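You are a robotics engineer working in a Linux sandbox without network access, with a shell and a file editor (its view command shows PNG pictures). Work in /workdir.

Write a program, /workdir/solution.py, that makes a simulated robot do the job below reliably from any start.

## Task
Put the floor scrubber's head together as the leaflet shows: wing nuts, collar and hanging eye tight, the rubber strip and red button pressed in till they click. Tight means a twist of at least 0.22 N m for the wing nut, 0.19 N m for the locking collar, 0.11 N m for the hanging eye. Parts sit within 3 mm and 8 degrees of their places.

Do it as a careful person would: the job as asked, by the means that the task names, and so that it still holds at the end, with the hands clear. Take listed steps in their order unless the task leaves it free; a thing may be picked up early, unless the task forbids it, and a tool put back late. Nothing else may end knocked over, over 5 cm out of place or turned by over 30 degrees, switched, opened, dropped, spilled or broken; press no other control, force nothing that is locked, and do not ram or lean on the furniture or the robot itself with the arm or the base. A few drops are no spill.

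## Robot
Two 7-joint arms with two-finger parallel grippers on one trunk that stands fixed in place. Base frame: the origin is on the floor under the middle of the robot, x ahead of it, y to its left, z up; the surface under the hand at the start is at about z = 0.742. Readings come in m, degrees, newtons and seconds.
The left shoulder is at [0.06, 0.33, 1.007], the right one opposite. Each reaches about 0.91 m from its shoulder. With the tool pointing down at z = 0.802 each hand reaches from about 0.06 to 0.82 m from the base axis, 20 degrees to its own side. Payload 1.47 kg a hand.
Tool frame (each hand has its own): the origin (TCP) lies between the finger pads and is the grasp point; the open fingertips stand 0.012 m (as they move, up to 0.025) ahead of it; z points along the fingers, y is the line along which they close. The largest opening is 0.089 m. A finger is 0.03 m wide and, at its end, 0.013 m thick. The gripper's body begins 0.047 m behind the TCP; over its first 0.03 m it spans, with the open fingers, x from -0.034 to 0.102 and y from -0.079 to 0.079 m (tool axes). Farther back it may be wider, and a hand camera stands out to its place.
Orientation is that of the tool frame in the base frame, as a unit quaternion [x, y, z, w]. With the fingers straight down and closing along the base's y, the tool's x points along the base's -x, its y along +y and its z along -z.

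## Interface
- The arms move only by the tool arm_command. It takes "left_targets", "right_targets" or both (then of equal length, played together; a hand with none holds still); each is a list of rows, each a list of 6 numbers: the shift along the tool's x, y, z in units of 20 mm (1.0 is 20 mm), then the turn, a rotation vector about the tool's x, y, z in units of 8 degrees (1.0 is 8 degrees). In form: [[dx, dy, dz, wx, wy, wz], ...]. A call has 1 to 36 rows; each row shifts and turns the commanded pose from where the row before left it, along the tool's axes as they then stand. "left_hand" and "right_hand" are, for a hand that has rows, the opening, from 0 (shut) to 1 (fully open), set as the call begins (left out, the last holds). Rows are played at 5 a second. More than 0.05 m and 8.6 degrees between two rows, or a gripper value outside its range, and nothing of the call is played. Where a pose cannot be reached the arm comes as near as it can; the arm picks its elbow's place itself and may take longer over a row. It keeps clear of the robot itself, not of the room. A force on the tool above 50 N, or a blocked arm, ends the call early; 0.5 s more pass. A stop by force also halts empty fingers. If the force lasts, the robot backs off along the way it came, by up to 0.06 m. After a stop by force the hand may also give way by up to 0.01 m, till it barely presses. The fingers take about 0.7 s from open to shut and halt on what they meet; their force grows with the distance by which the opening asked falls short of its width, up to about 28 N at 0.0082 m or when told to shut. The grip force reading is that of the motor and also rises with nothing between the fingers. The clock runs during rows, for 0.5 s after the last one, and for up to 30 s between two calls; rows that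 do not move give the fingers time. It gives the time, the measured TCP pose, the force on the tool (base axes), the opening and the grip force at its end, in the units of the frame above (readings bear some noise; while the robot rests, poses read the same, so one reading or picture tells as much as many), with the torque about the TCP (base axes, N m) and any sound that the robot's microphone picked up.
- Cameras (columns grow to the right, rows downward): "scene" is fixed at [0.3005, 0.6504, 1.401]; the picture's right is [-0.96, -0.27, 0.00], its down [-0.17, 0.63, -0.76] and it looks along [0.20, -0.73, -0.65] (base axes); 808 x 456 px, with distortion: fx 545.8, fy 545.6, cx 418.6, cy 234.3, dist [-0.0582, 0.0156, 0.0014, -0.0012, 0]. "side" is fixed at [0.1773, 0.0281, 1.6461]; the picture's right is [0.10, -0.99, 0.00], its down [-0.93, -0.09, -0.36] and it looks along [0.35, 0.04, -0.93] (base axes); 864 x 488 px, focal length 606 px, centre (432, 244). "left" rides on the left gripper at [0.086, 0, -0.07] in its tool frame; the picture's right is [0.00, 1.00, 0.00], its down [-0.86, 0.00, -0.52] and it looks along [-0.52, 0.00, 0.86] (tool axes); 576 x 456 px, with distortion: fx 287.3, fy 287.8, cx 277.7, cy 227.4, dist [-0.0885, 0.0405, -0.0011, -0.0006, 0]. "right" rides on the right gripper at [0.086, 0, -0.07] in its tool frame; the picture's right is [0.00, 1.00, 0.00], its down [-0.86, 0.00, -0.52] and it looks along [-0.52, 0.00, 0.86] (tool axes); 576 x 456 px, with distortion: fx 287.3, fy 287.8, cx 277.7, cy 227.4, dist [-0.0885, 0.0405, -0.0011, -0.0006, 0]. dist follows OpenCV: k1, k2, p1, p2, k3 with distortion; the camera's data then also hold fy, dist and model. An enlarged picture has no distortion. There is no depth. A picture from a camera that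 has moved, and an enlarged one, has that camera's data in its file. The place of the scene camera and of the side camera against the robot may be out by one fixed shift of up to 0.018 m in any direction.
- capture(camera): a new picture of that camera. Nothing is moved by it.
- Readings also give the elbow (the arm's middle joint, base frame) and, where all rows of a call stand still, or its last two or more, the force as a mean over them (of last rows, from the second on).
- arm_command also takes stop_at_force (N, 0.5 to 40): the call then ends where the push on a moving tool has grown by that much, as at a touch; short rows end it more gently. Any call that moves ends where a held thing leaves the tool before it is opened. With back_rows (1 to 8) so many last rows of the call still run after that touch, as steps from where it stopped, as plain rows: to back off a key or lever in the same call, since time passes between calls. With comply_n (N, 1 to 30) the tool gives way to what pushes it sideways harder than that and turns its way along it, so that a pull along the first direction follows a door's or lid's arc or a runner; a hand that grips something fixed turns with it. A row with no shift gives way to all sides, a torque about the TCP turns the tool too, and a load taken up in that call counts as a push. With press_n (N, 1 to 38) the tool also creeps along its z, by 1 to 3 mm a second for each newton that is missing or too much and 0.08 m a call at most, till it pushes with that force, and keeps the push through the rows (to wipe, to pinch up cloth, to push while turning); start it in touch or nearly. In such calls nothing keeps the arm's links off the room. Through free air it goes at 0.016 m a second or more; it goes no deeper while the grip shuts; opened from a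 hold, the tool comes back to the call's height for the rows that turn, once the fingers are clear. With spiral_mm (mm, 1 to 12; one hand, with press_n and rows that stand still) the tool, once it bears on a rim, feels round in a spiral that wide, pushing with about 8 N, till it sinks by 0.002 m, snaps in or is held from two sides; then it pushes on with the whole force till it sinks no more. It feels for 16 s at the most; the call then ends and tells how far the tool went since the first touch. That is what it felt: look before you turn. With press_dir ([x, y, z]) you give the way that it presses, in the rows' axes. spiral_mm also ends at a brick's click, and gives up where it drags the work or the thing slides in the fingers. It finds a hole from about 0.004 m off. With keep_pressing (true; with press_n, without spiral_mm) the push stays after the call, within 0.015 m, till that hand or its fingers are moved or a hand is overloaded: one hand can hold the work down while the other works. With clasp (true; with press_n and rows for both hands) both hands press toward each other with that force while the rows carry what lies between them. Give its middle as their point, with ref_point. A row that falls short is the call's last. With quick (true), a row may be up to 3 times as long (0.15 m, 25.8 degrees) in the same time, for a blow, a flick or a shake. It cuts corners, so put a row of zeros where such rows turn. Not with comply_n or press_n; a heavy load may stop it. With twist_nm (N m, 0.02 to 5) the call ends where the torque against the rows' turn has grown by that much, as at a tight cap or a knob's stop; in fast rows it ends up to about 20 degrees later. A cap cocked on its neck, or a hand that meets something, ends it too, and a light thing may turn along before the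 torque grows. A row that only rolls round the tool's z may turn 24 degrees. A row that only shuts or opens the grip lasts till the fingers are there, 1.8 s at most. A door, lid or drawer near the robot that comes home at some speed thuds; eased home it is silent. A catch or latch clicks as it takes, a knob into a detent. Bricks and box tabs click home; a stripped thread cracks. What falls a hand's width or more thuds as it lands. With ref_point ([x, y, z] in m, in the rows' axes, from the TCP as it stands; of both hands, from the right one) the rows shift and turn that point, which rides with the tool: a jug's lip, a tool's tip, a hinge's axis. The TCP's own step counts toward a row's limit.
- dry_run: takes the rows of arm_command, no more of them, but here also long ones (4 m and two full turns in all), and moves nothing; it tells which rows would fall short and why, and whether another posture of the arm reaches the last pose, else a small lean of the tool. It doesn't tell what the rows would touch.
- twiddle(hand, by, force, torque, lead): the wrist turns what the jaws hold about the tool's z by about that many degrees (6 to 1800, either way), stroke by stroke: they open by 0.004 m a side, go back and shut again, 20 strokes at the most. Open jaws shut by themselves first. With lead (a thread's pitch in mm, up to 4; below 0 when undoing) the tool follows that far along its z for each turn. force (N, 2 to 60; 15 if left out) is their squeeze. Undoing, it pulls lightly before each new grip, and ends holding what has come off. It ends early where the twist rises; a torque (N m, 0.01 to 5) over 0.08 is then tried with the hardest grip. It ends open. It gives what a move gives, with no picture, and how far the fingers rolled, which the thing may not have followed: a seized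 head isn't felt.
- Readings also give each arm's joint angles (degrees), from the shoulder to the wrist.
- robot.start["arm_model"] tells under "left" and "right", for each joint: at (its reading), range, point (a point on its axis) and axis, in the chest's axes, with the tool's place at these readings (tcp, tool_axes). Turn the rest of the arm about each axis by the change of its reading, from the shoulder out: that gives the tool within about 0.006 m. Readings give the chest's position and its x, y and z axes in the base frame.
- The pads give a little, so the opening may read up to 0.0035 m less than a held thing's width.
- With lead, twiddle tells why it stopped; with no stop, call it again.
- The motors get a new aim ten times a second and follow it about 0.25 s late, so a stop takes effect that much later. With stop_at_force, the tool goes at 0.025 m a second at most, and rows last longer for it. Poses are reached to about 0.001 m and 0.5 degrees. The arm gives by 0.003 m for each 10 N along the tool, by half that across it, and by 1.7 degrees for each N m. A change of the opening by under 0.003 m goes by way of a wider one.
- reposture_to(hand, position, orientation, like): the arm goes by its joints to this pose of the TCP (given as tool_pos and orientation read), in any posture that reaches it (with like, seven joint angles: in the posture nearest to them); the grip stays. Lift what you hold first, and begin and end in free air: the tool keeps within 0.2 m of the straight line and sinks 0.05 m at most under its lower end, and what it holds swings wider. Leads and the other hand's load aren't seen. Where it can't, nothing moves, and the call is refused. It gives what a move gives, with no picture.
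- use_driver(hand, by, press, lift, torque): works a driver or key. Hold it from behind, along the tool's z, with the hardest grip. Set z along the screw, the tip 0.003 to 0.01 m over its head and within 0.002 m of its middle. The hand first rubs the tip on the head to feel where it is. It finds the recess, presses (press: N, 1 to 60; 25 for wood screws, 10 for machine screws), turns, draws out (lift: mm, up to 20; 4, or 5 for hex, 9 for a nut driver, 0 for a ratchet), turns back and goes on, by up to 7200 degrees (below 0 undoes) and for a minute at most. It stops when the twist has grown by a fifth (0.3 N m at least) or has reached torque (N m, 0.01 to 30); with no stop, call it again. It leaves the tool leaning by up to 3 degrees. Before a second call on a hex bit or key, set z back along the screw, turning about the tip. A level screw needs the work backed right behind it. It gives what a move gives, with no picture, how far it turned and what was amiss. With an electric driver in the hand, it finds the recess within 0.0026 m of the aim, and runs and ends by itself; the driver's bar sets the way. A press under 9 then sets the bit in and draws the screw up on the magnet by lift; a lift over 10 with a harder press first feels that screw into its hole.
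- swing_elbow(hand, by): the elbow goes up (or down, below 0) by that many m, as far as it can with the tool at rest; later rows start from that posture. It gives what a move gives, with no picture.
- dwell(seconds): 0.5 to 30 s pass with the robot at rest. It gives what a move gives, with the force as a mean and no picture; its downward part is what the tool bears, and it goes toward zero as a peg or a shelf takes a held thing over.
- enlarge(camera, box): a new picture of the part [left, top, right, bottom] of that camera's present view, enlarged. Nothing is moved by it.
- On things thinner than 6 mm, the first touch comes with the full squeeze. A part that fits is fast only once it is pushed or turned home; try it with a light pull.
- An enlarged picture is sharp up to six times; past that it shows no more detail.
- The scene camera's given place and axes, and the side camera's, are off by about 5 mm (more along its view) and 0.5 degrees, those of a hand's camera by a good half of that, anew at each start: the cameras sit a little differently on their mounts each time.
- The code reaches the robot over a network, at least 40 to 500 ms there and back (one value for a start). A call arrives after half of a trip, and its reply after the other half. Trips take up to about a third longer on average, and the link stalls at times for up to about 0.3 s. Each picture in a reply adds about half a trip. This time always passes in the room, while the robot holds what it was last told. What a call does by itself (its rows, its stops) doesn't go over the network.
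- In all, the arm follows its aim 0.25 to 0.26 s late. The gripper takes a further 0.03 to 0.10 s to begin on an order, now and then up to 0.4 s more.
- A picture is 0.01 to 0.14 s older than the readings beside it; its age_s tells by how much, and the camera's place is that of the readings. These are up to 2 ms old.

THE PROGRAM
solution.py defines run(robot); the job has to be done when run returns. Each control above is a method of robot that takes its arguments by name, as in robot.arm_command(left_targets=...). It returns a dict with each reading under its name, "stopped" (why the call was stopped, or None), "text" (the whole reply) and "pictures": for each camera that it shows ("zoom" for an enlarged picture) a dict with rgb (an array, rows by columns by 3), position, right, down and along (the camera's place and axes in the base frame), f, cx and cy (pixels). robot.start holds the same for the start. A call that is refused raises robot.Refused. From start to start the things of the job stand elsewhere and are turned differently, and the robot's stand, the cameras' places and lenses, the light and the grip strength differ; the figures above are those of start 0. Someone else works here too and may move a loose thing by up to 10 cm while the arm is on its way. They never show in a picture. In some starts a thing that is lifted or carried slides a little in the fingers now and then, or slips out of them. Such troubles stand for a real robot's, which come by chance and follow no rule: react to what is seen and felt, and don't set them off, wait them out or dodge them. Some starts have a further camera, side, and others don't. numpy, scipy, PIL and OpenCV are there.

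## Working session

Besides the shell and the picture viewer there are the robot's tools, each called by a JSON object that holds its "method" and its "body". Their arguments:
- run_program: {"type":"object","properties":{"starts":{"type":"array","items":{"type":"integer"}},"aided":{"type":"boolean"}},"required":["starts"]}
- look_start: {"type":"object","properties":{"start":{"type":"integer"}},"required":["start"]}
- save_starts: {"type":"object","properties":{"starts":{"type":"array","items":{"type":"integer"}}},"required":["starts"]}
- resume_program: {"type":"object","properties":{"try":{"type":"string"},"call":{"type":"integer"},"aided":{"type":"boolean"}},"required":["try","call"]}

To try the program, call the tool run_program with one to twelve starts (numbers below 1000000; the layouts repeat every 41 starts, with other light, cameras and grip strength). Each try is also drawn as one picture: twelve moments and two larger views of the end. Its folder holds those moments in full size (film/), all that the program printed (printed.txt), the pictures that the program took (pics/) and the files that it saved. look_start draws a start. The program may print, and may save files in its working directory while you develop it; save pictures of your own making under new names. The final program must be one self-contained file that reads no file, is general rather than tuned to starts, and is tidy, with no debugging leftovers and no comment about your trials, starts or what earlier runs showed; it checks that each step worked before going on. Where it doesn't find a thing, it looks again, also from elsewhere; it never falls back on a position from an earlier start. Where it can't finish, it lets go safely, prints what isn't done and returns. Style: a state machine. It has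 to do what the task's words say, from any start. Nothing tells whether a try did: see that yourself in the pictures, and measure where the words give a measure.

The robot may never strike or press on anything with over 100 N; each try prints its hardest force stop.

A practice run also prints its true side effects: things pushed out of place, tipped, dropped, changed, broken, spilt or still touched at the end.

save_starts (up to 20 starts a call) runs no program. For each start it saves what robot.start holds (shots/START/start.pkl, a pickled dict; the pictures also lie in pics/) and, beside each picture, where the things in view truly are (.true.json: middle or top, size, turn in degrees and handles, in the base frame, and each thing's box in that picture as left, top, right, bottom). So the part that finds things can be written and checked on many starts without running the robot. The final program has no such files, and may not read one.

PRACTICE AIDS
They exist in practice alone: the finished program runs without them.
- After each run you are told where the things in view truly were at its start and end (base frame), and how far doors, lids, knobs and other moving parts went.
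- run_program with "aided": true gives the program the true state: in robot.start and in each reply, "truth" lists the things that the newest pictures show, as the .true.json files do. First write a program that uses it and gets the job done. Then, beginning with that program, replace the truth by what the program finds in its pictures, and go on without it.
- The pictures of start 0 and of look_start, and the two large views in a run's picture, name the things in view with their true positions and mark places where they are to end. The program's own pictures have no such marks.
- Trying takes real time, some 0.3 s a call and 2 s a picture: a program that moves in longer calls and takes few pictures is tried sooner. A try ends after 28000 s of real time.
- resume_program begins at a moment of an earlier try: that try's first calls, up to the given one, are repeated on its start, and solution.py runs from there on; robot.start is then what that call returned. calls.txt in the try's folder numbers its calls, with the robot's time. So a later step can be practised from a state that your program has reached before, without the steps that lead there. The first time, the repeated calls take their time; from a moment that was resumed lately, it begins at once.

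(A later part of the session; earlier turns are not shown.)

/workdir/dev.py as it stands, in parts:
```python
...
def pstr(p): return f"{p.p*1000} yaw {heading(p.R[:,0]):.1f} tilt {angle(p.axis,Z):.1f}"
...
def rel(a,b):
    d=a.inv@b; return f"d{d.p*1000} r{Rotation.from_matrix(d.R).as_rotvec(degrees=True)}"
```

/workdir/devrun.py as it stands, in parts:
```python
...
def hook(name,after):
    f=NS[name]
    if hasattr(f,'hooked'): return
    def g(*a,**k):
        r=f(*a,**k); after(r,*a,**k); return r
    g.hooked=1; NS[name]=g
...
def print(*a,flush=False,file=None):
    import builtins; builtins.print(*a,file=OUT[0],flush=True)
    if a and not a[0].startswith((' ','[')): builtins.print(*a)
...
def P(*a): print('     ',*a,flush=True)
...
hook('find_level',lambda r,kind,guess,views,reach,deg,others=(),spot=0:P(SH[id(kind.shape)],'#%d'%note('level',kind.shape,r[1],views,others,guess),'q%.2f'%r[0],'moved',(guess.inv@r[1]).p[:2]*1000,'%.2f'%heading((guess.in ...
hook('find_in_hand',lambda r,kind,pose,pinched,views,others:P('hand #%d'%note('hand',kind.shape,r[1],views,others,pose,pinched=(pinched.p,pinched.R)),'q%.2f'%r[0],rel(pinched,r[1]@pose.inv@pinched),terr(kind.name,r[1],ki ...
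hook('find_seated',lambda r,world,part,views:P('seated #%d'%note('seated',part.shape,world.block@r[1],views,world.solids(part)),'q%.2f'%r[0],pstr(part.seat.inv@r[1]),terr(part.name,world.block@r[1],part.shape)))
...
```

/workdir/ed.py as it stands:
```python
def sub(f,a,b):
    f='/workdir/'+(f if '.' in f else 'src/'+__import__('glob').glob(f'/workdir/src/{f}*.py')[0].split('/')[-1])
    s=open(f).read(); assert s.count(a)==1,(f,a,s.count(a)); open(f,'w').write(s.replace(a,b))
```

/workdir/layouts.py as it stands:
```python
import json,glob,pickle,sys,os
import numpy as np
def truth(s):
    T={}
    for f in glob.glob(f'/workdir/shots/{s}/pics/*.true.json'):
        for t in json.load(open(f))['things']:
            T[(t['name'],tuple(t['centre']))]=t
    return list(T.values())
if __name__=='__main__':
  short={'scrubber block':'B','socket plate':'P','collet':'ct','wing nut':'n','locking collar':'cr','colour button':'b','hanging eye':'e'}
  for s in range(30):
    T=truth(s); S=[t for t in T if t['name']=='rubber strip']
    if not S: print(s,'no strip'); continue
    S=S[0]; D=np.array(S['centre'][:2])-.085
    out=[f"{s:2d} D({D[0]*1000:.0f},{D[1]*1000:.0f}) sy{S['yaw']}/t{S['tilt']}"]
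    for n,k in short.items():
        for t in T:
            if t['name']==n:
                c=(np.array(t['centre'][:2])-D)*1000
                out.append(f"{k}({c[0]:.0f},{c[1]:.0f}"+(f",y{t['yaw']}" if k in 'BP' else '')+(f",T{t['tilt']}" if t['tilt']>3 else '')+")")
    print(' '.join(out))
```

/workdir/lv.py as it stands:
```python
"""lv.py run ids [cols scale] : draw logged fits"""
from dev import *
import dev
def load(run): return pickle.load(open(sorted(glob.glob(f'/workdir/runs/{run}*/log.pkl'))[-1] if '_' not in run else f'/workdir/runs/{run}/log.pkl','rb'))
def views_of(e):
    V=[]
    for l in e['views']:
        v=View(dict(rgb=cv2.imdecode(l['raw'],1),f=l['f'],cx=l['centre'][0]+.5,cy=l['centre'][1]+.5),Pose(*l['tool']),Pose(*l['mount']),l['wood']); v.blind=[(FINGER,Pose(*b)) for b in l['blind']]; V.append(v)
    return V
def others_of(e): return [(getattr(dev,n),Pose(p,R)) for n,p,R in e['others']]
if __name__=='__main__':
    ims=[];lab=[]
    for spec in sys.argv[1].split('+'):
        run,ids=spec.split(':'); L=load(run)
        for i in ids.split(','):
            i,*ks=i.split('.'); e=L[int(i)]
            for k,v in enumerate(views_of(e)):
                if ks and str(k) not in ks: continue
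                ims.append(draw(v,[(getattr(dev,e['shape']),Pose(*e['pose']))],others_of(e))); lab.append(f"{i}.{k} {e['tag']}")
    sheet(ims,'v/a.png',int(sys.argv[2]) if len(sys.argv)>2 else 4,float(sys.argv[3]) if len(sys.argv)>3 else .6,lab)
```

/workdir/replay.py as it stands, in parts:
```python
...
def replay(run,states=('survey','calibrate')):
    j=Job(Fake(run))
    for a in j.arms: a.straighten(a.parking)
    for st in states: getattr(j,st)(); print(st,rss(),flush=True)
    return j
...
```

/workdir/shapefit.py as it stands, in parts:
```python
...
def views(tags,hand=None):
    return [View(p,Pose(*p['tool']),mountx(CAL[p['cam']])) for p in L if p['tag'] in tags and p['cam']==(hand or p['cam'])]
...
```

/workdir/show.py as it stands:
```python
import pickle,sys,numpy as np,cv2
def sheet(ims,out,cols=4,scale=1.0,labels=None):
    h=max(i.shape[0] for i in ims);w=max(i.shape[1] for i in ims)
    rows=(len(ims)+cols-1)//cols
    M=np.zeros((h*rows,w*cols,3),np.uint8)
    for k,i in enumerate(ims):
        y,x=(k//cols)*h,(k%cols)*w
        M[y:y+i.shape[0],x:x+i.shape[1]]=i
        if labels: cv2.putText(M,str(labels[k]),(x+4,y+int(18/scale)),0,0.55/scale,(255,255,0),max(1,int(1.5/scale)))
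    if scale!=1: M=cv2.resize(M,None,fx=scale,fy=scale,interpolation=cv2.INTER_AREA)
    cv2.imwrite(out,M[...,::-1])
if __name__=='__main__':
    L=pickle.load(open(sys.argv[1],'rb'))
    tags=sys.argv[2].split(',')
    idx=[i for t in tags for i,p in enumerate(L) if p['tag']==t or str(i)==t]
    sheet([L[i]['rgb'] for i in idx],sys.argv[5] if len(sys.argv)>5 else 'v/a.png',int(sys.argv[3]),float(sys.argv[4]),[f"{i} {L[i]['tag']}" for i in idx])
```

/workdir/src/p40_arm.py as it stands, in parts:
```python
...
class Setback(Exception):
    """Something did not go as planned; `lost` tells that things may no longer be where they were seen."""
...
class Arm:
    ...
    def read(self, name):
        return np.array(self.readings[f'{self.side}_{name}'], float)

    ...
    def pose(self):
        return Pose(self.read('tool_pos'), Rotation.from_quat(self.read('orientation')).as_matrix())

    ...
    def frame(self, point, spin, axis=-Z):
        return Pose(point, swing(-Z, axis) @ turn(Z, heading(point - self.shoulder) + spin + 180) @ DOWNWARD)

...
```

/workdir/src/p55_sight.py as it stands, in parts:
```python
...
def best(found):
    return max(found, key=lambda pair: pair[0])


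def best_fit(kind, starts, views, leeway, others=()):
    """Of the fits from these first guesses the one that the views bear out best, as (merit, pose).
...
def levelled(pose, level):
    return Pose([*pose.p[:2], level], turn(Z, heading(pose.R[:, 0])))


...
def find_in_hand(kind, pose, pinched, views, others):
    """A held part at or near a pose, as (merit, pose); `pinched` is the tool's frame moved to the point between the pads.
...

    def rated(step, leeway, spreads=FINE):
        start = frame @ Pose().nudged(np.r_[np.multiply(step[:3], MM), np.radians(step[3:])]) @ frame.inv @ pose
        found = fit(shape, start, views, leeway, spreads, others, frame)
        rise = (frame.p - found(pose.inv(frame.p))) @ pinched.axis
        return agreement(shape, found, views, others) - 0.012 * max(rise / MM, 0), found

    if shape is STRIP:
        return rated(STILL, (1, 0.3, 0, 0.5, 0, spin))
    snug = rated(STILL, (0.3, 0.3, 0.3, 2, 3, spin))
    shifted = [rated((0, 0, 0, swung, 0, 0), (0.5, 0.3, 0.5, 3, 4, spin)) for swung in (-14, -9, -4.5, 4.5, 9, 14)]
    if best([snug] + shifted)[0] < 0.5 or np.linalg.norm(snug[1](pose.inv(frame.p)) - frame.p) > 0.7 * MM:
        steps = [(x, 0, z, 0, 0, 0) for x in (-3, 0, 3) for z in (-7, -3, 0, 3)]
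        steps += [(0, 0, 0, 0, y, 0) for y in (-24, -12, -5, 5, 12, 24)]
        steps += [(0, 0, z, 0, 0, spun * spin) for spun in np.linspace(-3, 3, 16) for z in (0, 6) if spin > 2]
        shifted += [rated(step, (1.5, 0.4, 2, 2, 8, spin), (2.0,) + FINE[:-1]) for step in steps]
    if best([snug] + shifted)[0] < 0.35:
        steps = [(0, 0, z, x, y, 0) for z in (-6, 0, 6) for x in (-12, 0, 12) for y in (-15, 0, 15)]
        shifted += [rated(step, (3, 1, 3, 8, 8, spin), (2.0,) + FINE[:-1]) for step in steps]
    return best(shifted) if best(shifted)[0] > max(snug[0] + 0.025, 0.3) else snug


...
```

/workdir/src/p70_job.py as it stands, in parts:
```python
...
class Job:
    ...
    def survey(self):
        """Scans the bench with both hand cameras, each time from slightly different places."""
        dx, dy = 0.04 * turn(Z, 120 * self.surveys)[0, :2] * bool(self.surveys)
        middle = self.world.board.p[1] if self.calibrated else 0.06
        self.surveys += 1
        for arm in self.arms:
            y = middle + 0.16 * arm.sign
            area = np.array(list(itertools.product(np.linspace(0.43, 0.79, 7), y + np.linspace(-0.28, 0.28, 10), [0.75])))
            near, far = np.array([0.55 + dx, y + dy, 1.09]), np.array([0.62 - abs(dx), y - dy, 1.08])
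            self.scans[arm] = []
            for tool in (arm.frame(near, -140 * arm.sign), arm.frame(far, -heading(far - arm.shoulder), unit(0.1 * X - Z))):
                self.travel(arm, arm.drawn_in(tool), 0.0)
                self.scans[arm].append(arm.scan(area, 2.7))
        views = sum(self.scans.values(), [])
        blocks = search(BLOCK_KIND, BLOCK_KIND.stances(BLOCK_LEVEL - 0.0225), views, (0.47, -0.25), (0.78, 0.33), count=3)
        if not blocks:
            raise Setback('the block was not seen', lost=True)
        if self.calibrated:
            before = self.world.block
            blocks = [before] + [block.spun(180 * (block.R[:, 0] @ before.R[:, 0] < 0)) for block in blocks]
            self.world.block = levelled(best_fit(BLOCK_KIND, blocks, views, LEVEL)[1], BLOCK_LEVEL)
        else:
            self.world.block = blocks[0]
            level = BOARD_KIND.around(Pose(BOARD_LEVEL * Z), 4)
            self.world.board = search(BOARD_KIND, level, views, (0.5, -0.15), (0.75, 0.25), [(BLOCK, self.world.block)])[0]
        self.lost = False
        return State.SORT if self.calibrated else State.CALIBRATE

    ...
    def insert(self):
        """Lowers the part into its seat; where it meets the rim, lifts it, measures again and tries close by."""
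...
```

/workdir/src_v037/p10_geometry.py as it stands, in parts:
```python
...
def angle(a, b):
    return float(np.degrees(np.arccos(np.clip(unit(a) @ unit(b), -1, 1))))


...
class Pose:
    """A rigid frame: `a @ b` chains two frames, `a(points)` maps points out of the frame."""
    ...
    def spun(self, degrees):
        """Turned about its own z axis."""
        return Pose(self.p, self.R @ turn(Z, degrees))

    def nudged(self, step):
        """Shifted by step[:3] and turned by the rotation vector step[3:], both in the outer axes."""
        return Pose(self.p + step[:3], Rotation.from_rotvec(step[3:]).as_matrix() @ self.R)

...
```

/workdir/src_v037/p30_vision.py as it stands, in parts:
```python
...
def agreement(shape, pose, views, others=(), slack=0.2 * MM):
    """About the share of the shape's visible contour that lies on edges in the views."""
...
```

View /workdir/v/a.png

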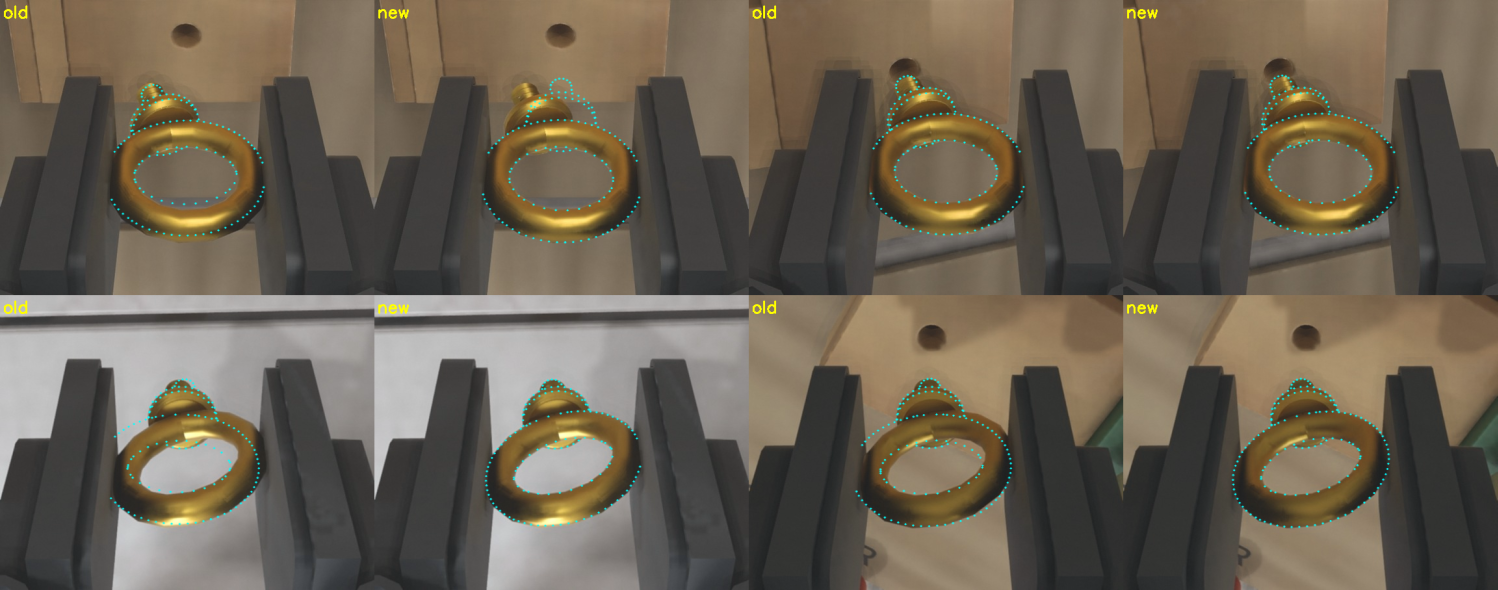

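```bash
cd /workdir && export OMP_NUM_THREADS=1 OPENBLAS_NUM_THREADS=1; python - <<'E'
from ed import sub
sub('p55','''    def rated(step, leeway, spreads=FINE):
        start = frame @ Pose().nudged(np.r_[np.multiply(step[:3], MM), np.radians(step[3:])]) @ frame.inv @ pose
        found = fit(shape, start, views, leeway, spreads, others, frame)
        rise = (frame.p - found(pose.inv(frame.p))) @ pinched.axis
        return agreement(shape, found, views, others) - 0.012 * max(rise / MM, 0), found

    if shape is STRIP:
        return rated(STILL, (1, 0.3, 0, 0.5, 0, spin))
    snug = rated(STILL, (0.3, 0.3, 0.3, 2, 3, spin))
    shifted = [rated((0, 0, 0, swung, 0, 0), (0.5, 0.3, 0.5, 3, 4, spin)) for swung in (-14, -9, -4.5, 4.5, 9, 14)]
    if best([snug] + shifted)[0] < 0.5 or np.linalg.norm(snug[1](pose.inv(frame.p)) - frame.p) > 0.7 * MM:
''','''    def slide(found):
        return found(pose.inv(frame.p)) - frame.p

    def rated(step, leeway, spreads=FINE, origin=pose):
        pivot = frame.shifted(slide(origin))
        start = pivot @ Pose().nudged(np.r_[np.multiply(step[:3], MM), np.radians(step[3:])]) @ pivot.inv @ origin
        found = fit(shape, start, views, leeway, spreads, others, pivot)
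        return agreement(shape, found, views, others) - 0.012 * max(-slide(found) @ pinched.axis / MM, 0), found

    def swings(origin, degrees):
        return [rated((0, 0, 0, swung, 0, 0), (0.5, 0.3, 0.5, 3, 4, spin), FINE, origin) for swung in degrees]

    if shape is STRIP:
        return rated(STILL, (1, 0.3, 0, 0.5, 0, spin))
    snug = rated(STILL, (0.3, 0.3, 0.3, 2, 3, spin))
    shifted = swings(pose, (-14, -9, -4.5, 4.5, 9, 14))
    if best([snug] + shifted)[0] < 0.5 or np.linalg.norm(slide(snug[1])) > 0.7 * MM:
''')
sub('p55','''        shifted += [rated(step, (1.5, 0.4, 2, 2, 8, spin), (2.0,) + FINE[:-1]) for step in steps]
''','''        shifted += [rated(step, (1.5, 0.4, 2, 2, 8, spin), (2.0,) + FINE[:-1]) for step in steps]
        shifted += swings(best(shifted)[1], (-24, -18, -12, -6, 6, 12, 18, 24))
''')
E
cat > /tmp/t43.py <<'E'
import sys; sys.path.insert(0,'/workdir')
from lv import *
import dev
n=0
for d in sorted(glob.glob('/workdir/runs/03[67]_start*')):
    L=load(d.split('/')[-1])
    for k,e in enumerate(L):
        if e['tag']=='hand' and e['shape']!='STRIP':
            S=getattr(dev,e['shape']); V=views_of(e); O=others_of(e); old=Pose(*e['pose']); q0=agreement(S,old,V,O)
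            pin=Pose(*e['pinched']); g=Pose(*e['guess'])
            if q0>0.55 and old.gap(g)[0]<0.6*MM: continue
            t=time.time(); q,p=find_in_hand(getattr(dev,e['shape']+'_KIND'),g,pin,V,O); n+=1
            c=S.centre
            if np.linalg.norm(p(c)-old(c))>0.4*MM or angle(p.axis,old.axis)>1.5: print(d[-11:],k,e['shape'],'old %.2f new %.2f'%(q0,agreement(S,p,V,O)),rel(pin,old@g.inv@pin),'->',rel(pin,p@g.inv@pin),'%.1fs'%(time.time()-t),flush=True)
print(n)
E
timeout 570 python /tmp/t43.py
```

```text
36_start111 11 PLATE old 0.37 new 0.54 d[ 0.34  0.12 -0.14] r[ 0.3  -0.48  0.18] -> d[ 0.18  0.13 -0.66] r[ 0.31 -0.04  0.14] 1.2s
36_start111 13 PLATE old 0.30 new 0.51 d[-0.01  0.03  0.02] r[-0.04 -0.02 -0.13] -> d[-0.22  0.02 -0.47] r[-0.03  0.39 -0.13] 13.6s
036_start49 11 PLATE old 0.39 new 0.60 d[ 0.89 -0.13  0.06] r[-0.23 -0.43 -0.21] -> d[ 0.24 -0.13 -0.1 ] r[-0.2  -0.05 -0.18] 1.2s
036_start49 13 PLATE old 0.32 new 0.54 d[ 0.05 -0.01 -0.03] r[-0.01  0.05 -0.04] -> d[-0.29 -0.   -0.42] r[-0.01  0.49 -0.03] 1.3s
036_start49 30 NUT old 0.57 new 0.55 d[-0.   -0.01  0.19] r[ 3.22 -0.31  1.17] -> d[ 0.03 -0.19  0.07] r[ 1.02  0.68 -1.36] 0.6s
036_start50 60 EYE old 0.44 new 0.46 d[-0.97  0.02  0.86] r[ 2.63 -0.26 -0.78] -> d[-2.17  0.02  1.76] r[-3.7  -0.3  -1.65] 5.1s
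036_start57 13 PLATE old 0.29 new 0.50 d[ 0.14 -0.01  0.05] r[-0.08  0.44 -0.09] -> d[-0.26 -0.04 -0.31] r[ 0.07  0.86 -0.28] 13.2s
036_start60 11 PLATE old 0.39 new 0.55 d[0.22 0.13 0.17] r[ 0.12 -0.21  0.24] -> d[ 0.09  0.13 -0.38] r[0.12 0.26 0.45] 1.4s
036_start60 13 PLATE old 0.32 new 0.54 d[ 0.05 -0.02 -0.02] r[-0.03  0.06  0.14] -> d[-0.29 -0.02 -0.4 ] r[-0.03  0.44  0.17] 1.4s
036_start60 15 PLATE old 0.31 new 0.53 d[ 0.02 -0.01 -0.03] r[-0.04 -0.12 -0.01] -> d[-0.29  0.   -0.44] r[-0.    0.27  0.03] 1.3s
036_start60 16 PLATE old 0.31 new 0.52 d[ 0.04  0.02 -0.03] r[ 0.01  0.02 -0.01] -> d[-0.31  0.02 -0.39] r[0.04 0.4  0.04] 1.3s
036_start61 13 PLATE old 0.21 new 0.53 d[ 2.21 -0.48 -2.25] r[ 1.11 -4.62 -0.75] -> d[ 0.7  -0.    0.18] r[-0.25 -0.9   5.84] 12.9s
036_start61 15 PLATE old 0.14 new 0.55 d[ 4.33  0.29 -3.58] r[-0.24 -0.1  -0.82] -> d[-1.32  0.45  2.26] r[-1.6   0.14  7.06] 11.8s
036_start61 16 PLATE old 0.14 new 0.35 d[-0.07  0.08 -0.07] r[-0.18 -0.61 -0.19] -> d[-1.81  0.26  1.54] r[-0.48  0.73  7.83] 9.6s
036_start61 17 PLATE old 0.15 new 0.36 d[0.03 0.16 0.01] r[-1.   -0.42 -0.45] -> d[-1.82  0.29  1.76] r[-0.26  0.75  8.15] 10.2s
036_start61 19 PLATE old 0.14 new 0.36 d[-0.01 -0.02 -0.  ] r[ 0.41 -0.46 -1.51] -> d[-2.09  0.26  1.87] r[-0.61  0.75  9.27] 9.7s
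036_start61 20 PLATE old 0.17 new 0.38 d[0.22 0.12 0.22] r[-1.66  0.91 11.07] -> d[-2.51  0.36  2.36] r[-0.93  0.88 10.78] 9.2s
036_start61 21 PLATE old 0.21 new 0.56 d[ 0.02 -0.2  -0.02] r[ 1.38  1.25 -0.66] -> d[-5.73 -0.13  5.38] r[ 0.57  0.41 -0.42] 11.6s
036_start61 23 PLATE old 0.22 new 0.56 d[ 0.07 -0.12 -0.08] r[-0.34  0.98  0.09] -> d[-5.83  0.04  5.48] r[-0.95  0.1   0.31] 12.8s
036_start61 24 PLATE old 0.23 new 0.39 d[ 0.07 -0.02 -0.09] r[-0.14  0.96  0.12] -> d[-2.98  0.16  5.45] r[-1.15 -1.22  0.45] 14.4s
036_start61 25 PLATE old 0.20 new 0.39 d[ 0.12  0.01 -0.16] r[-0.11  0.96  0.22] -> d[-3.06  0.14  5.55] r[-1.2  -1.27  0.59] 13.5s
036_start61 27 PLATE old 0.18 new 0.39 d[ 0.01 -0.01 -0.05] r[-0.13  0.86  0.16] -> d[-1.7   0.16  2.49] r[-0.31 -4.09  0.99] 12.7s
036_start61 28 PLATE old 0.29 new 0.37 d[-1.1   0.27  0.8 ] r[-1.08 -9.34 -0.17] -> d[-3.19  0.18  5.8 ] r[-1.3  -1.32  0.39] 13.5s
036_start61 29 PLATE old 0.36 new 0.53 d[-5.27 -0.1   4.43] r[0.94 0.79 1.92] -> d[-5.08 -0.07  4.94] r[0.91 0.4  1.95] 13.4s
036_start61 78 EYE old 0.49 new 0.66 d[-0.61 -0.22 -0.55] r[15.86 -2.59  0.71] -> d[ 0.3   0.01 -2.21] r[17.46  0.11  2.03] 7.4s
036_start62 13 PLATE old 0.36 new 0.57 d[ 2.23 -0.44 -2.38] r[ 0.04 -3.66  0.53] -> d[0.34 0.03 0.08] r[-0.06 -0.61 -0.05] 1.4s
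036_start86 13 PLATE old 0.43 new 0.56 d[-0.03  0.1   0.06] r[-0.27 -0.2   0.02] -> d[-0.16  0.09  1.31] r[-0.32 -0.33  0.03] 13.4s
036_start86 32 NUT old 0.64 new 0.65 d[-0.68 -0.02  3.71] r[ 0.55 -0.02 -0.26] -> d[-0.27  0.01  3.27] r[ 0.78 -0.18  0.08] 7.8s
036_start99 11 PLATE old 0.33 new 0.55 d[ 0.34 -0.18  0.15] r[-0.14 -0.32 -0.24] -> d[ 0.08 -0.19 -0.29] r[-0.13  0.07 -0.17] 1.0s
37_start109 11 PLATE old 0.60 new 0.52 d[-1.06  0.43  0.6 ] r[0.12 0.25 0.04] -> d[-0.54  0.42  0.14] r[0.19 0.31 0.12] 1.1s
37_start109 63 EYE old 0.43 new 0.45 d[-0.44  0.21  0.2 ] r[ 0.12  9.18 -0.18] -> d[-0.6   0.46  0.27] r[ 3.44 -0.54  4.7 ] 5.5s
037_start41 81 BUTTON old 0.46 new 0.47 d[ 2.04  0.3  -1.34] r[ 1.16 -1.43  0.03] -> d[ 1.77  0.41 -1.03] r[ 3.15 -1.88 -0.26] 3.2s
037_start42 64 EYE old 0.38 new 0.72 d[-0.41 -0.73 -0.6 ] r[ 1.48  0.07 -1.73] -> d[-0.41 -0.01 -0.43] r[  6.1   0.3 -10.4] 0.7s
037_start46 90 BUTTON old 0.57 new 0.57 d[-0.54 -0.11 -1.24] r[-0.13  2.34  0.28] -> d[-0.85 -0.26 -0.91] r[ 0.26  1.8  -0.6 ] 2.7s
037_start63 18 NUT old 0.55 new 0.57 d[-0.32  0.02 -0.3 ] r[0.31 0.48 1.08] -> d[-0.34 -0.18 -0.34] r[-1.8   0.82 -1.61] 0.7s
037_start64 60 EYE old 0.31 new 0.71 d[-0.16 -1.3  -0.77] r[-2.34 -0.03 -0.98] -> d[-0.33  0.2  -0.47] r[  6.17   0.27 -12.9 ] 0.4s
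037_start64 63 EYE old 0.50 new 0.51 d[-0.35  0.33 -0.38] r[-0.46  0.94  1.64] -> d[-0.65  0.32 -0.13] r[-1.55  0.94  0.4 ] 3.4s
123
```

```bash
cd /workdir; export OMP_NUM_THREADS=1 OPENBLAS_NUM_THREADS=1; diff -r src_v037 src | grep -c '^[<>]'; ls runs/*/survey.pkl | wc -l; ls runs/*/survey.pkl | head -5; cat replay.py | head -50; ls runs/037_start64/pics | sed -n '1,12p'
```

```text
67
12
runs/023_start29/survey.pkl
runs/023_start5/survey.pkl
runs/024_start0/survey.pkl
runs/024_start29/survey.pkl
runs/024_start5/survey.pkl
"""replay.py RUN_startK : feeds a try's pictures to the program up to the end of the first SORT (poses from the picture files)"""
import sys,json,resource
from dev import *
import dev
class Fake:
    class Refused(Exception): pass
    def __init__(s,run):
        k=int(run.split('start')[1]); s.start=pickle.load(open(f'/workdir/shots/{k%41}/start.pkl','rb')); s.R=dict(s.start); s.R.pop('pictures')
        s.files=sorted(glob.glob(f'/workdir/runs/{run}/pics/*_zoom.json'),key=lambda f:int(os.path.basename(f).split('_')[0]))
        for side in('left','right'):
            j=json.load(open(f'/workdir/runs/{run}/pics/000_{side}.json')); s.start['pictures'][side].update({k:np.array(v) if isinstance(v,list) else v for k,v in j.items()})
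            P=s.cam(j)@NOM.inv; s.put(side,P); s.start.update({k:v for k,v in s.R.items() if k.startswith(side)})
    def cam(s,j): return Pose(j['position'],Rotation.from_matrix(np.transpose([j['right'],j['down'],j['along']])).as_matrix())
    def put(s,side,P):
        s.R[side+'_tool_pos']=P.p; s.R[side+'_orientation']=Rotation.from_matrix(P.R).as_quat(); s.R[side+'_joint angles']=[0]*7
    def get(s,side): return Pose(s.R[side+'_tool_pos'],Rotation.from_quat(s.R[side+'_orientation']).as_matrix())
    def reply(s): return dict(s.R,text='',stopped=None)
    def reposture_to(s,hand,position,orientation,like): s.put(hand,Pose(position,Rotation.from_quat(orientation).as_matrix())); return s.reply()
    def arm_command(s,**k):
        for side in('left','right'):
            if side+'_targets' in k:
                P=s.get(side)
                for row in k[side+'_targets']: P=P@Pose().nudged(np.multiply(row,np.repeat([.02,np.radians(8)],3)))
                s.put(side,P)
                if side+'_hand' in k: s.R[side+'_gripper_width']=k[side+'_hand']*.089
        return s.reply()
    def enlarge(s,camera,box):
        f=s.files.pop(0); j=json.load(open(f)); j['rgb']=cv2.imread(f[:-4]+'png')[...,::-1].copy(); s.put(camera,s.cam(j)@NOM.inv)
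        return dict(s.reply(),pictures={'zoom':j})
def replay(run,states=('survey','calibrate')):
    j=Job(Fake(run))
    for a in j.arms: a.straighten(a.parking)
    for st in states: getattr(j,st)(); print(st,rss(),flush=True)
    return j
if __name__=='__main__':
    print(rss()); j=replay(sys.argv[1]); print([v.size for v in sum(j.scans.values(),[])])
    import cProfile,pstats
    pr=cProfile.Profile(); pr.enable(); j.sort(); pr.disable(); print('sort',rss())
    for p in j.world.parts: print(p.name,p.lying and pstr(p.lying))
    if sys.argv[2:]: pstats.Stats(pr).sort_stats('cumtime').print_stats(int(sys.argv[2]))
000_left.json
000_left.png
000_right.json
000_right.png
000_scene.json
000_scene.png
000_side.json
000_side.png
006_zoom.json
006_zoom.png
007_zoom.json
007_zoom.png
```

```bash
cd /workdir && cat src/p30_vision.py | sed -n 1,209p
```

```text
# ---------------------------------------------------------------- pictures and model fitting

FIXED_POINT = 4096


def logarithm(rgb, floor):
    """The logarithm of a picture, in which shade matters little; in fixed point, to save memory."""
    return cv2.LUT(rgb, np.int16(np.round(FIXED_POINT * np.log(np.arange(256) + floor))))


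def sample(image, pixels):
    """A fixed-point image's values at a grid of pixels."""
    return cv2.remap(image, np.float32(pixels), None, cv2.INTER_LINEAR) / np.float32(FIXED_POINT)


class View:
    """An undistorted picture, with the tool's frame when it was taken and the camera's frame on the tool."""

    def __init__(self, picture, tool, mount, wood):
        self.tool, self.rgb = tool, np.ascontiguousarray(picture['rgb'])
        self.f, self.centre = picture['f'], np.array([picture['cx'], picture['cy']]) - 0.5
        self.size = np.array(self.rgb.shape[1::-1])
        self.blind = []
        self.adjust(mount, wood)

    def adjust(self, mount, wood):
        """Takes the camera's frame, and the redness and yellowness of the wooden board; finds the board's brightness."""
        self.mount, self.wood = mount, np.float32([0, *wood])
        some = self.tones(logarithm(self.rgb[::8, ::8], 8) / FIXED_POINT)
        self.wood[0] = np.average(some[..., 0], weights=np.exp(-(some[..., 1:] ** 2).sum(2) / 0.003) + 1e-4)

    @property
    def camera(self):
        return self.tool @ self.mount

    def project(self, points):
        q = self.camera.inv(points)
        return q[..., :2] / np.maximum(q[..., 2:], 1e-3) * self.f + self.centre

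    def scale(self, point):
        """Pixels for each metre at that point."""
        return self.f / max(self.camera.inv(point)[2], 0.02)

    def sees(self, points, others=()):
        """Which points lie in the picture, hidden neither by the fingers nor by other (shape, pose) pairs."""
        pixels = self.project(points)
        seen = np.all((pixels > 3) & (pixels < self.size - 4), axis=-1)
        columns, rows = pixels[seen].astype(int).T
        seen[seen] = self.rgb[rows, columns].any(1)
        for shape, pose in [*self.blind, *others]:
            if seen.any():
                seen[seen] = ~shape.hides(pose.inv(self.camera.p), pose.inv(points[seen]))
        return seen

    def slopes(self):
        """Colour gradients along the columns and the rows."""
        image = cv2.GaussianBlur(logarithm(self.rgb, 25), (0, 0), 0.8)
        return [cv2.Scharr(image, -1, dx, 1 - dx, scale=1 / 32) for dx in (1, 0)]

    def tones(self, logarithms):
        """Brightness, redness and yellowness, against those of the wooden board."""
        r, g, b = np.moveaxis(logarithms, -1, 0)
        return np.stack([(r + g + b) / 3, r - g, g - b], axis=-1) - self.wood

    def tones_at(self, points):
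        pixels = np.float32(self.project(points))[None]
        return self.tones(logarithm(cv2.remap(self.rgb, pixels, None, cv2.INTER_LINEAR), 8)[0] / FIXED_POINT)

    def contour(self, shape, pose, others=()):
        """The shape's visible edge points, with their pixels, normals and drawn lengths in the picture."""
        index = shape.outline(pose.inv(self.camera.p))
        index = index[self.sees(pose(shape.points[index]), others)]
        points = pose(shape.points[index])
        pixels = self.project(points)
        along = self.project(points + shape.stretches[index] @ pose.R.T) - pixels
        return points, pixels, unit(along[:, ::-1] * [1, -1]), np.linalg.norm(along, axis=1)

    def edge_profiles(self, pixels, normals, reach):
        """How clearly an edge crosses each normal (0 to 1, and raw), pixel by pixel to both sides."""
        steps = np.arange(-reach, reach + 1)
        line = pixels[:, None] + steps[:, None] * normals[:, None]
        tangents = normals[:, ::-1] * [1, -1]
        lines = np.concatenate([line + k * tangents[:, None] for k in (-1.5, 0, 1.5)])
        gx, gy = (sample(slope, lines).reshape(3, *line.shape[:2], 3).mean(0) for slope in self.slopes)
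        across = np.linalg.norm(gx * normals[:, None, :1] + gy * normals[:, None, 1:], axis=2)
        whole = np.sqrt((gx ** 2 + gy ** 2).sum(2)) + 1e-6
        return across ** 2 / (across ** 2 + EDGE_CONTRAST ** 2) * (across / whole) ** 8, across

    def edge_offsets(self, pixels, normals, spread):
        """For each contour point the way to the likeliest edge, in pixels, and how clear that edge is."""
        reach = int(np.ceil(2.5 * spread)) + 1
        clear, raw = self.edge_profiles(pixels, normals, reach)
        steps = np.arange(1 - reach, reach)
        before, here, after = raw[:, :-2], raw[:, 1:-1], raw[:, 2:]
        merit = clear[:, 1:-1] * ((here >= before) & (here > after))
        best = (merit * here ** 0.25 * np.exp(-0.5 * (steps / spread) ** 2)).argmax(1)
        pick = np.arange(len(pixels)), best
        fine = 0.5 * (before - after)[pick] / np.minimum((before - 2 * here + after)[pick], -1e-9)
        return steps[best] + np.clip(fine, -0.5, 0.5), merit[pick]


EDGE_CONTRAST = 0.025
EDGE_NOISE = 0.12 * MM

# How far a fit may be expected to shift (mm) and turn (degrees), and over how many mm it looks for edges.
LEVEL, UPRIGHT = (6, 6, 0.3, 0.12, 0.12, 12), (6, 6, 3, 0, 0, 12)
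ASKEW, FREE = (6, 6, 4, 0.2, 0.2, 3), (4, 4, 3, 10, 10, 12)
COARSE, FINE = (3.0, 2.0, 1.2, 0.7), (1.2, 0.7, 0.4, 0.25, 0.15)


def measure_edges(view, shape, pose, spread, others=()):
    """Matches of a shape's contour with the picture: points, pixels' normals, offsets in pixels and weights."""
    points, pixels, normals, lengths = view.contour(shape, pose, others)
    if len(points) < 5:
        return None
    spread = max(spread * view.scale(pose(shape.centre)), 1.2)
    offsets, clear = view.edge_offsets(pixels, normals, spread)
    return points, normals, offsets, lengths / lengths.mean() * clear / (1 + (offsets / spread) ** 2) ** 2


def pixel_slopes(view, points, normals):
    """How far each contour pixel moves along its normal for a shift of its point."""
    camera = view.camera
    q = camera.inv(points)
    inner = np.c_[normals, -np.einsum('ij,ij->i', normals, q[:, :2]) / q[:, 2]]
    return (inner * view.f / q[:, 2:]) @ camera.R.T


def fit(shape, pose, views, leeway, spreads, others=(), frame=None):
    """Draws the shape onto the edges in the views; the leeway holds along the axes of `frame`."""
    frame = frame or Pose(pose(shape.centre))
    scale = np.r_[np.multiply(leeway[:3], MM), np.radians(leeway[3:])]
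    inner, x = frame.inv @ pose, np.zeros(6)
    for spread in np.repeat(spreads, 2) * MM:
        pivot = frame(x[:3] * scale[:3])
        H, g = np.eye(6), -x
        for view in views:
            found = measure_edges(view, shape, pose, spread, others)
            if found:
                points, normals, offsets, weights = found
                slopes = pixel_slopes(view, points, normals)
                J = np.c_[slopes @ frame.R, np.cross(points - pivot, slopes) @ frame.R] * scale
                noise = max(max(EDGE_NOISE, 0.3 * spread) * view.scale(pivot), 0.5)
                weights = weights * min(0.3, 14 / len(weights)) / noise ** 2
                H = H + J.T @ (J * weights[:, None])
                g = g + J.T @ (offsets * weights)
        x = x + np.linalg.solve(H, g)
        pose = frame @ Pose().nudged(x * scale) @ inner
    return pose


def all_round(values, normals, weights):
    """The weighted mean of values along a contour, lowered where only edges of one direction bear it out."""
    weights = weights / weights.sum()
    sizes, axes = np.linalg.eigh((normals.T * weights) @ normals)
    u, v = (normals @ axes / np.sqrt(sizes + 0.01)).T
    mean, c, s = np.tensordot(np.float32([u * u + v * v, u * u - v * v, 2 * u * v] * weights / 2), values, 1)
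    return mean - 0.6 * np.hypot(c, s)


def agreement(shape, pose, views, others=(), slack=0.2 * MM):
    """About the share of the shape's visible contour that lies on edges in the views."""
    shares, weights = [0.0], [0.3 * shape.radius]
    for view in views:
        points, pixels, normals, lengths = view.contour(shape, pose, others)
        if len(points) >= 5:
            scale = view.scale(pose(shape.centre))
            spread = max(slack * scale, 1.0)
            offsets, clear = view.edge_offsets(pixels, normals, spread)
            shares.append(all_round(clear * np.exp(-0.5 * (offsets / spread) ** 2), normals, lengths))
            weights.append(lengths.sum() / scale)
    return float(np.average(shares, weights=weights))


def calibrate(shape, start, guesses, views):
    """Fits a level shape and the camera's frame on the tool together, from a free fit in each view; gives both."""
    first = views[0].mount
    leeway = np.r_[20 * MM, 20 * MM, 0.1, np.full(3, 3 * MM), np.full(3, 0.004)]

    def frames(x):
        step = x * leeway
        return start.nudged(np.r_[step[:2], 0, 0, 0, step[2]]), first.nudged(step[3:])

    def misses(x, matches):
        pose, mount = frames(x)
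        rows = [4 * x]
        for view, points, pixels, normals, weights in matches:
            view.mount = mount
            rows.append(((view.project(pose(points)) - pixels) * normals).sum(1) * np.sqrt(weights))
        return np.concatenate(rows)

    x = np.zeros(9)
    for spread in (0.2, 0.4, 0.3, 0.2, 0.15):
        matches = []
        for view, guess in zip(views, guesses):
            found = measure_edges(view, shape, guess, spread * MM)
            if found:
                points, normals, offsets, weights = found
                matches.append((view, guess.inv(points), view.project(points) + offsets[:, None] * normals,
                                normals, weights))
        x = least_squares(misses, x, args=(matches,), loss='soft_l1').x
        pose, mount = frames(x)
        guesses = [pose] * len(views)
        for view in views:
            view.mount = mount
    return pose, mount
```

```bash
cd /workdir && export OMP_NUM_THREADS=1 OPENBLAS_NUM_THREADS=1; cat > /tmp/t45.py <<'E'
import sys; sys.path.insert(0,'/workdir')
from replay import *
for run in sys.argv[1:]:
    j=replay(run); V=sum(j.scans.values(),[]); b=j.world.block
    q,p=best_fit(BLOCK_KIND,[b],V,LEVEL)
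    print(run,'q %.2f'%q,rel(b,p),'wrong places',['%.2f'%best_fit(BLOCK_KIND,[w],V,LEVEL)[0] for w in (b.shifted(0.03*X),b.shifted(-0.05*X).spun(10),b.shifted(0.05*Y))],flush=True)
E
timeout 550 python /tmp/t45.py 037_start64 037_start41 037_start61 037_start109 037_start53 2>&1 | grep -v "^survey\|^calibrate"
```

```text
037_start64 q 0.47 d[-0.47  0.05 -0.54] r[ 0.04  0.06 -0.08] wrong places ['0.10', '0.07', '0.09']
037_start41 q 0.43 d[ 0.58 -0.18 -0.54] r[-0.02 -0.1   0.11] wrong places ['0.13', '0.06', '0.10']
037_start61 q 0.45 d[-0.49  0.02  0.22] r[ 0.02 -0.03 -0.02] wrong places ['0.14', '0.07', '0.10']
Traceback (most recent call last):
  File "/tmp/t45.py", line 4, in <module>
    j=replay(run); V=sum(j.scans.values(),[]); b=j.world.block
  File "/workdir/replay.py", line 34, in replay
    for st in states: getattr(j,st)(); print(st,rss(),flush=True)
                      ~~~~~~~~~~~~~^^
  File "/workdir/src/p70_job.py", line 173, in survey
    self.travel(arm, arm.drawn_in(tool), 0.0)
    ~~~~~~~~~~~^^^^^^^^^^^^^^^^^^^^^^^^^^^^^^
  File "/workdir/src/p70_job.py", line 68, in travel
    self.cross(arm, goal, opening, without)
    ~~~~~~~~~~^^^^^^^^^^^^^^^^^^^^^^^^^^^^^
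  File "/workdir/src/p70_job.py", line 74, in cross
    arm.go(*clear_way(self.world, arm, goal, opening, without), opening=None if arm.load else opening, rest=2)
    ~~~~~~^^^^^^^^^^^^^^^^^^^^^^^^^^^^^^^^^^^^^^^^^^^^^^^^^^^^^^^^^^^^^^^^^^^^^^^^^^^^^^^^^^^^^^^^^^^^^^^^^^^^
  File "/workdir/src/p40_arm.py", line 215, in go
    raise Setback(f'the {self.side} hand fell short')
dev.Setback: the right hand fell short
```

```bash
cd /workdir && export OMP_NUM_THREADS=1 OPENBLAS_NUM_THREADS=1; python - <<'E'
from ed import sub
sub('p70','''            self.world.block = levelled(best_fit(BLOCK_KIND, blocks, views, LEVEL)[1], BLOCK_LEVEL)
''','''            quality, block = best_fit(BLOCK_KIND, blocks, views, LEVEL)
            if quality < 0.16:
                raise Setback('the block was not seen standing on its bristles', lost=True)
            self.world.block = levelled(block, BLOCK_LEVEL)
''')
s=open('devrun.py').read()
s=s.replace("hook('find_in_hand'","hook('best_fit',lambda r,kind,starts,views,*a:len(views)==4 and views[0].size[0]>700 and kind is BLOCK_KIND and P('survey block q%.2f'%r[0],pstr(r[1])))\nhook('find_in_hand'")
open('devrun.py','w').write(s)
E
tail -12 tplan.py; (timeout 560 python tplan.py $(seq 0 14) > /tmp/pa.txt 2>&1 &) ; timeout 560 python tplan.py $(seq 15 29) > /tmp/pb.txt 2>&1; sleep 15; cat /tmp/pa.txt /tmp/pb.txt
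```

```text
        if len(o)>6: out.append(o)
    return ' '.join(out)
if __name__=='__main__':
  rng=np.random.default_rng(int(sys.argv[2]) if len(sys.argv)>2 else 0)
  for s in map(int,sys.argv[1].split(',')):
    if os.path.exists(f'v/sorted{s}.pkl'):
        from tsort import sorted_world
        W=sorted_world(s)
        if s==9: W.parts[5].lying.p+=[.0,-.002,.009]
        if s==29: W.parts[2].lying.p[2]-=.0005
    else: W=world_of(s,rng)
    print(s,plan_all(W,rng),flush=True)
0 nut:l0[l5] nut:l0[r5] col:l4/l8 col:l6[r4] eye:r3/u5 str:l6/tilt
15 nut:l0[l5] nut:l4/u5/w3[r6] col:l3[l4] eye:r4/l16 str:l6/u-5
```

```bash
cd /workdir && export OMP_NUM_THREADS=1 OPENBLAS_NUM_THREADS=1; (timeout 560 python tplan.py $(seq -s, 1 14) > /tmp/pa.txt 2>&1 &) ; timeout 560 python tplan.py $(seq -s, 16 29) > /tmp/pb.txt 2>&1; sleep 15; cat /tmp/pa.txt /tmp/pb.txt
```

```text
1 nut:l0[l5] nut:r2/l8[r5] eye:r3/l8 str:l6/u-5
2 nut:l0[l5] nut:l9[r5] str:l7/u-5
3 nut:l0[l5] nut:r3/tilt[r5] col:l4/l8 col:r1[r5] eye:r2/l8 str:l9/u-5
4 nut:r2/l8[r7] nut:l1[l6] col:r5/l16 col:l3/l8[l6] but:r11/l24/u-9 str:shift(14) l8/l-8/tilt
5 nut:l0[l5] nut:r3[r5] col:l2/u-5[l4] but:T via r22/l57/u12->t63 r10/l-8/u-9(40s) str:l5/u-5
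6 nut:l6/u5/tilt/w3[l5] nut:l8[r5] col:l4/l8 col:l3/u5[l4] str:l6/u-5
7 pla:l-0 nut:l-0[l5] nut:l7/l-8/u9/w3[r5] col:l6/l8/u5 eye:l-0 but:T r22/l-16/u-12(19s) str:l11
8 pla:l-0 nut:l1/u-5[l6] nut:r2[r7] col:l7/l8[l5] eye:T via l6/l-99->t99 l21/l-42/u-13(16s) but:r5/u-9 str:l7/u-5
9 nut:l5/u5/w3[l5] nut:l0[r5] col:l1[l4] eye:T via l5/l-99/u-12->t99 l22/l-42/u-13(17s) str:l8/u-5
10 nut:l0[l5] nut:r3[r5] col:l9/l24/u-5(18s) str:l7/u-5
16 nut:l4/u5/w3[l6] nut:r4/l8[r6] col:l4/l8 col:r3/l8[l5] eye:r4/l16 but:r11(23s) str:l9/u-5/tilt
17 nut:l0[l5] nut:r2[r9] col:l1[l4] eye:l3/l8/u5 str:shift(None) l6/u-5(34s)
18 nut:l1/l8[l5] nut:l2/u5[r5] col:l1[l5] str:l5/u-5
19 nut:r1[l5] nut:r0[r5] col:r6/u-5 str:l7/u-5
20 nut:l3/l8/u-5[l5] nut:r6/l16[r15/l9] col:l1[l4] but:r5/l8 str:l9/u-5
21 nut:l0[l5] nut:l7/u5/w3[r15/l9] col:r8/l24/u-5[l5] eye:T l20/l-42/u-13 but:l7/l8/u5 str:l10/u-5
22 nut:l5/u9/w3[l5] nut:r1[r5] col:l1[l4] eye:r3/l8 str:l10
23 nut:l0[l5] nut:r0[r5] eye:r2/l8 but:r5/u-5 str:l8/u-5
24 nut:l3[l5] nut:r0[r5] but:r5/l8 str:l8/u-5
25 nut:l0[l5] nut:l4/l16[r6] col:l4/l8 col:l1[l4] but:l10/l16/u-13(14s) str:l7/u-5
26 nut:l1[l5] nut:r5/u5[r5] col:l1[l4] str:l6/u-5
27 nut:l3/tilt[l5] nut:r1[r5] col:r2[l4] eye:T via r4/l-99/u-12->t99 l22/l-42/u-13(22s) str:r9/u-5(8s)
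28 nut:l4/u5/w3[l5] nut:l2[r7] col:l2[l5] str:l8/u-5
29 nut:l1[l6] nut:T r20/l-42/u-12[r6] col:l1[l4] eye:l3/l8 but:r3/u-5 str:l10/u-5
```

```bash
cd /workdir && tail -4 /tmp/pa.txt; awk 'length>120{print FILENAME":"FNR": "length": "$0}' src/p*.py; cat src/p10_geometry.py | head -40
```

```text
8 pla:l-0 nut:l1/u-5[l6] nut:r2[r7] col:l7/l8[l5] eye:T via l6/l-99->t99 l21/l-42/u-13(16s) but:r5/u-9 str:l7/u-5
9 nut:l5/u5/w3[l5] nut:l0[r5] col:l1[l4] eye:T via l5/l-99/u-12->t99 l22/l-42/u-13(17s) str:l8/u-5
10 nut:l0[l5] nut:r3[r5] col:l9/l24/u-5(18s) str:l7/u-5
11 nut:l2/l8[l9/l3] nut:r2[r7] col:r4/l8 col:r2/l8[r7] eye:r6/l16 but:r5/u9 str:shift(None) l19/l-16/tilt(38s)
src/p20_shapes.py:149: 121:               2.0, [(circle(x, 0, 3.7), 4.9) for x in (-60, 60)], [box(-74, 74, -17, 17, 0, 5), post(0, 0, 15.5, 5, 44)])
src/p30_vision.py:29: 121:         """Takes the camera's frame, and the redness and yellowness of the wooden board; finds the board's brightness."""
src/p40_arm.py:95: 122:         return tool.p - WRIST_BACK * tool.axis - WRIST_ASIDE * swing(-Z, tool.axis) @ self.outward(tool.p) - self.shoulder
src/p40_arm.py:104: 124:             bend = np.arccos(min((length ** 2 + FOREARM ** 2 - UPPER_ARM ** 2) / (2 * length * FOREARM), 1)) + FOREARM_CRANK
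src/p40_arm.py:112: 124:         """Where these points of the hand are at a frame; if that leans far, with all the room that the forearm may take."""
src/p40_arm.py:114: 125:         return np.vstack([tool(dots), *(self.forearm(tool, swivel)(FOREARM_DOTS * [1, self.sign, 1]) for swivel in swivels)])
src/p40_arm.py:298: 127:         return [self.look(pose(shape.centre + shape.radius * ((2 * k + 1) / count - 1) * X), 2 * shape.radius / count + margin)
src/p50_parts.py:60: 122:     its pose on the block once it is in. It is `engaged` once turning or pressing has begun, and `fast` when that is over.
src/p50_parts.py:92: 121:                  [Pinch((0, 0, 32), turn(Z, yaw) @ ACROSS, 31, 12) for yaw in range(0, 180, 30)], HALF_TURNS, HALF_TURNS)
src/p50_parts.py:108: 122:                + [Pinch(EYE_RING, turn(Y, aside) @ ALONG, 25.5, 5, cost=abs(aside) / 20) for aside in (-45, -22, 22, 45)],
src/p55_sight.py:50: 125:     block, starts = rough[-1], [[pose.shifted(further * MM * unit(pose.p - pair[0].camera.p)) for further in range(-8, 9, 4)]
src/p55_sight.py:98: 124:         turned.sort(key=lambda start: -agreement(EYE, start, views, others, 1 * MM) * colouring(kind, start, views, others))
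src/p55_sight.py:152: 122:     """A held part at or near a pose, as (merit, pose); `pinched` is the tool's frame moved to the point between the pads.
src/p55_sight.py:195: 123:     guesses = [world.block @ Pose(part.seat.p + height * Z, part.seated.R).spun(yaw) for height in heights for yaw in yaws]
src/p60_plan.py:23: 121:     costs = [cost + max(arm.strain(tool, HOVER) + 8 * abs(tool.R[2, 1]) for tool in tools) for cost, _, tools in choices]
src/p60_plan.py:45: 123:     """The tool's frame for a grasp. On a part that lies a little rolled on its side, the fingers close level and lower."""
src/p60_plan.py:51: 126:         tool = tool.turned(swing(closing, unit(closing * [1, 1, 0])), point).shifted(-0.2 * grasp.width * abs(closing[2]) * Z)
src/p60_plan.py:72: 124:             placings[arm, grasp] = easiest(arm, room, grasp, [(0, goal, [frame @ pose @ grasp.tool for pose in goal.passes])
src/p60_plan.py:120: 126:     poses = [(0, origin)] + [(cost, pose) for cost, R in ((5 + 20 * (part.shape is STRIP), origin.R), (30, DOWNWARD @ held.R))
src/p60_plan.py:152: 124:     for yaw, level in itertools.product(range(0, 360, 20), (TABLE_LEVEL, BOARD_LEVEL) if foot < BOARD_LEVEL + 0.02 else ()):
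src/p60_plan.py:186: 122:     """How the arm can steady the block by the end on its own side: (cost, frame on the block, opening), easiest first."""
src/p60_plan.py:219: 122:                 beside = [cost + hand.crowding(tool(dots)) if cost < np.inf else cost for cost, tool in zip(costs, tools)]
src/p70_job.py:84: 122:         arm, tool = viewpoint(self.world, arms or self.arms, points, without, [view.camera.p for view in seen], **options)
src/p70_job.py:115: 124:                 plate = fit(PLATE, world.block @ base.seated, views, (0.6, 0.6, 0, 0, 0, 0.6), FINE, world.solids(base)[1:])
src/p70_job.py:169: 122:             area = np.array(list(itertools.product(np.linspace(0.43, 0.79, 7), y + np.linspace(-0.28, 0.28, 10), [0.75])))
src/p70_job.py:172: 124:             for tool in (arm.frame(near, -140 * arm.sign), arm.frame(far, -heading(far - arm.shoulder), unit(0.1 * X - Z))):
src/p70_job.py:176: 122:         blocks = search(BLOCK_KIND, BLOCK_KIND.stances(BLOCK_LEVEL - 0.0225), views, (0.47, -0.25), (0.78, 0.33), count=3)
src/p70_job.py:189: 123:             self.world.board = search(BOARD_KIND, level, views, (0.5, -0.15), (0.75, 0.25), [(BLOCK, self.world.block)])[0]
src/p70_job.py:247: 122:             if doubts(self.doubted, part.kind, pose) and colouring(part.kind, pose, self.views) > 0.2 and self.may_move():
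src/p70_job.py:302: 121:         self.part.lying = self.part.lying.shifted(unit(shift) * max((arm.pose.p - start.p) @ unit(shift) - NUDGE_GAP, 0))
src/p70_job.py:311: 121:         options = [(cost, arm, hold, opening) for arm in self.arms for cost, hold, opening in holds(self.world, arm)[:1]]
src/p70_job.py:500: 124:         if not twists and not arm.roll(arm.spin(arm.pose) - last, thread.pitch * MM, 8 if near_home else 20, twist_nm=0.12):
import copy
import functools
import heapq
import itertools
from collections import namedtuple
from enum import Enum

import cv2
import numpy as np
from numpy.lib.stride_tricks import sliding_window_view
from scipy.optimize import least_squares
from scipy.spatial.transform import Rotation

MM = 1e-3
X, Y, Z = np.eye(3)


# ---------------------------------------------------------------- geometry

def unit(v):
    v = np.asarray(v, float)
    return v / (np.linalg.norm(v, axis=-1, keepdims=True) + 1e-12)


def turn(axis, degrees):
    return cv2.Rodrigues(unit(axis) * np.radians(degrees))[0]


def heading(v):
    return float(np.degrees(np.arctan2(v[1], v[0])))


def angle(a, b):
    return float(np.degrees(np.arccos(np.clip(unit(a) @ unit(b), -1, 1))))


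def wrap(degrees, period=360.0):
    return (degrees + period / 2) % period - period / 2
```

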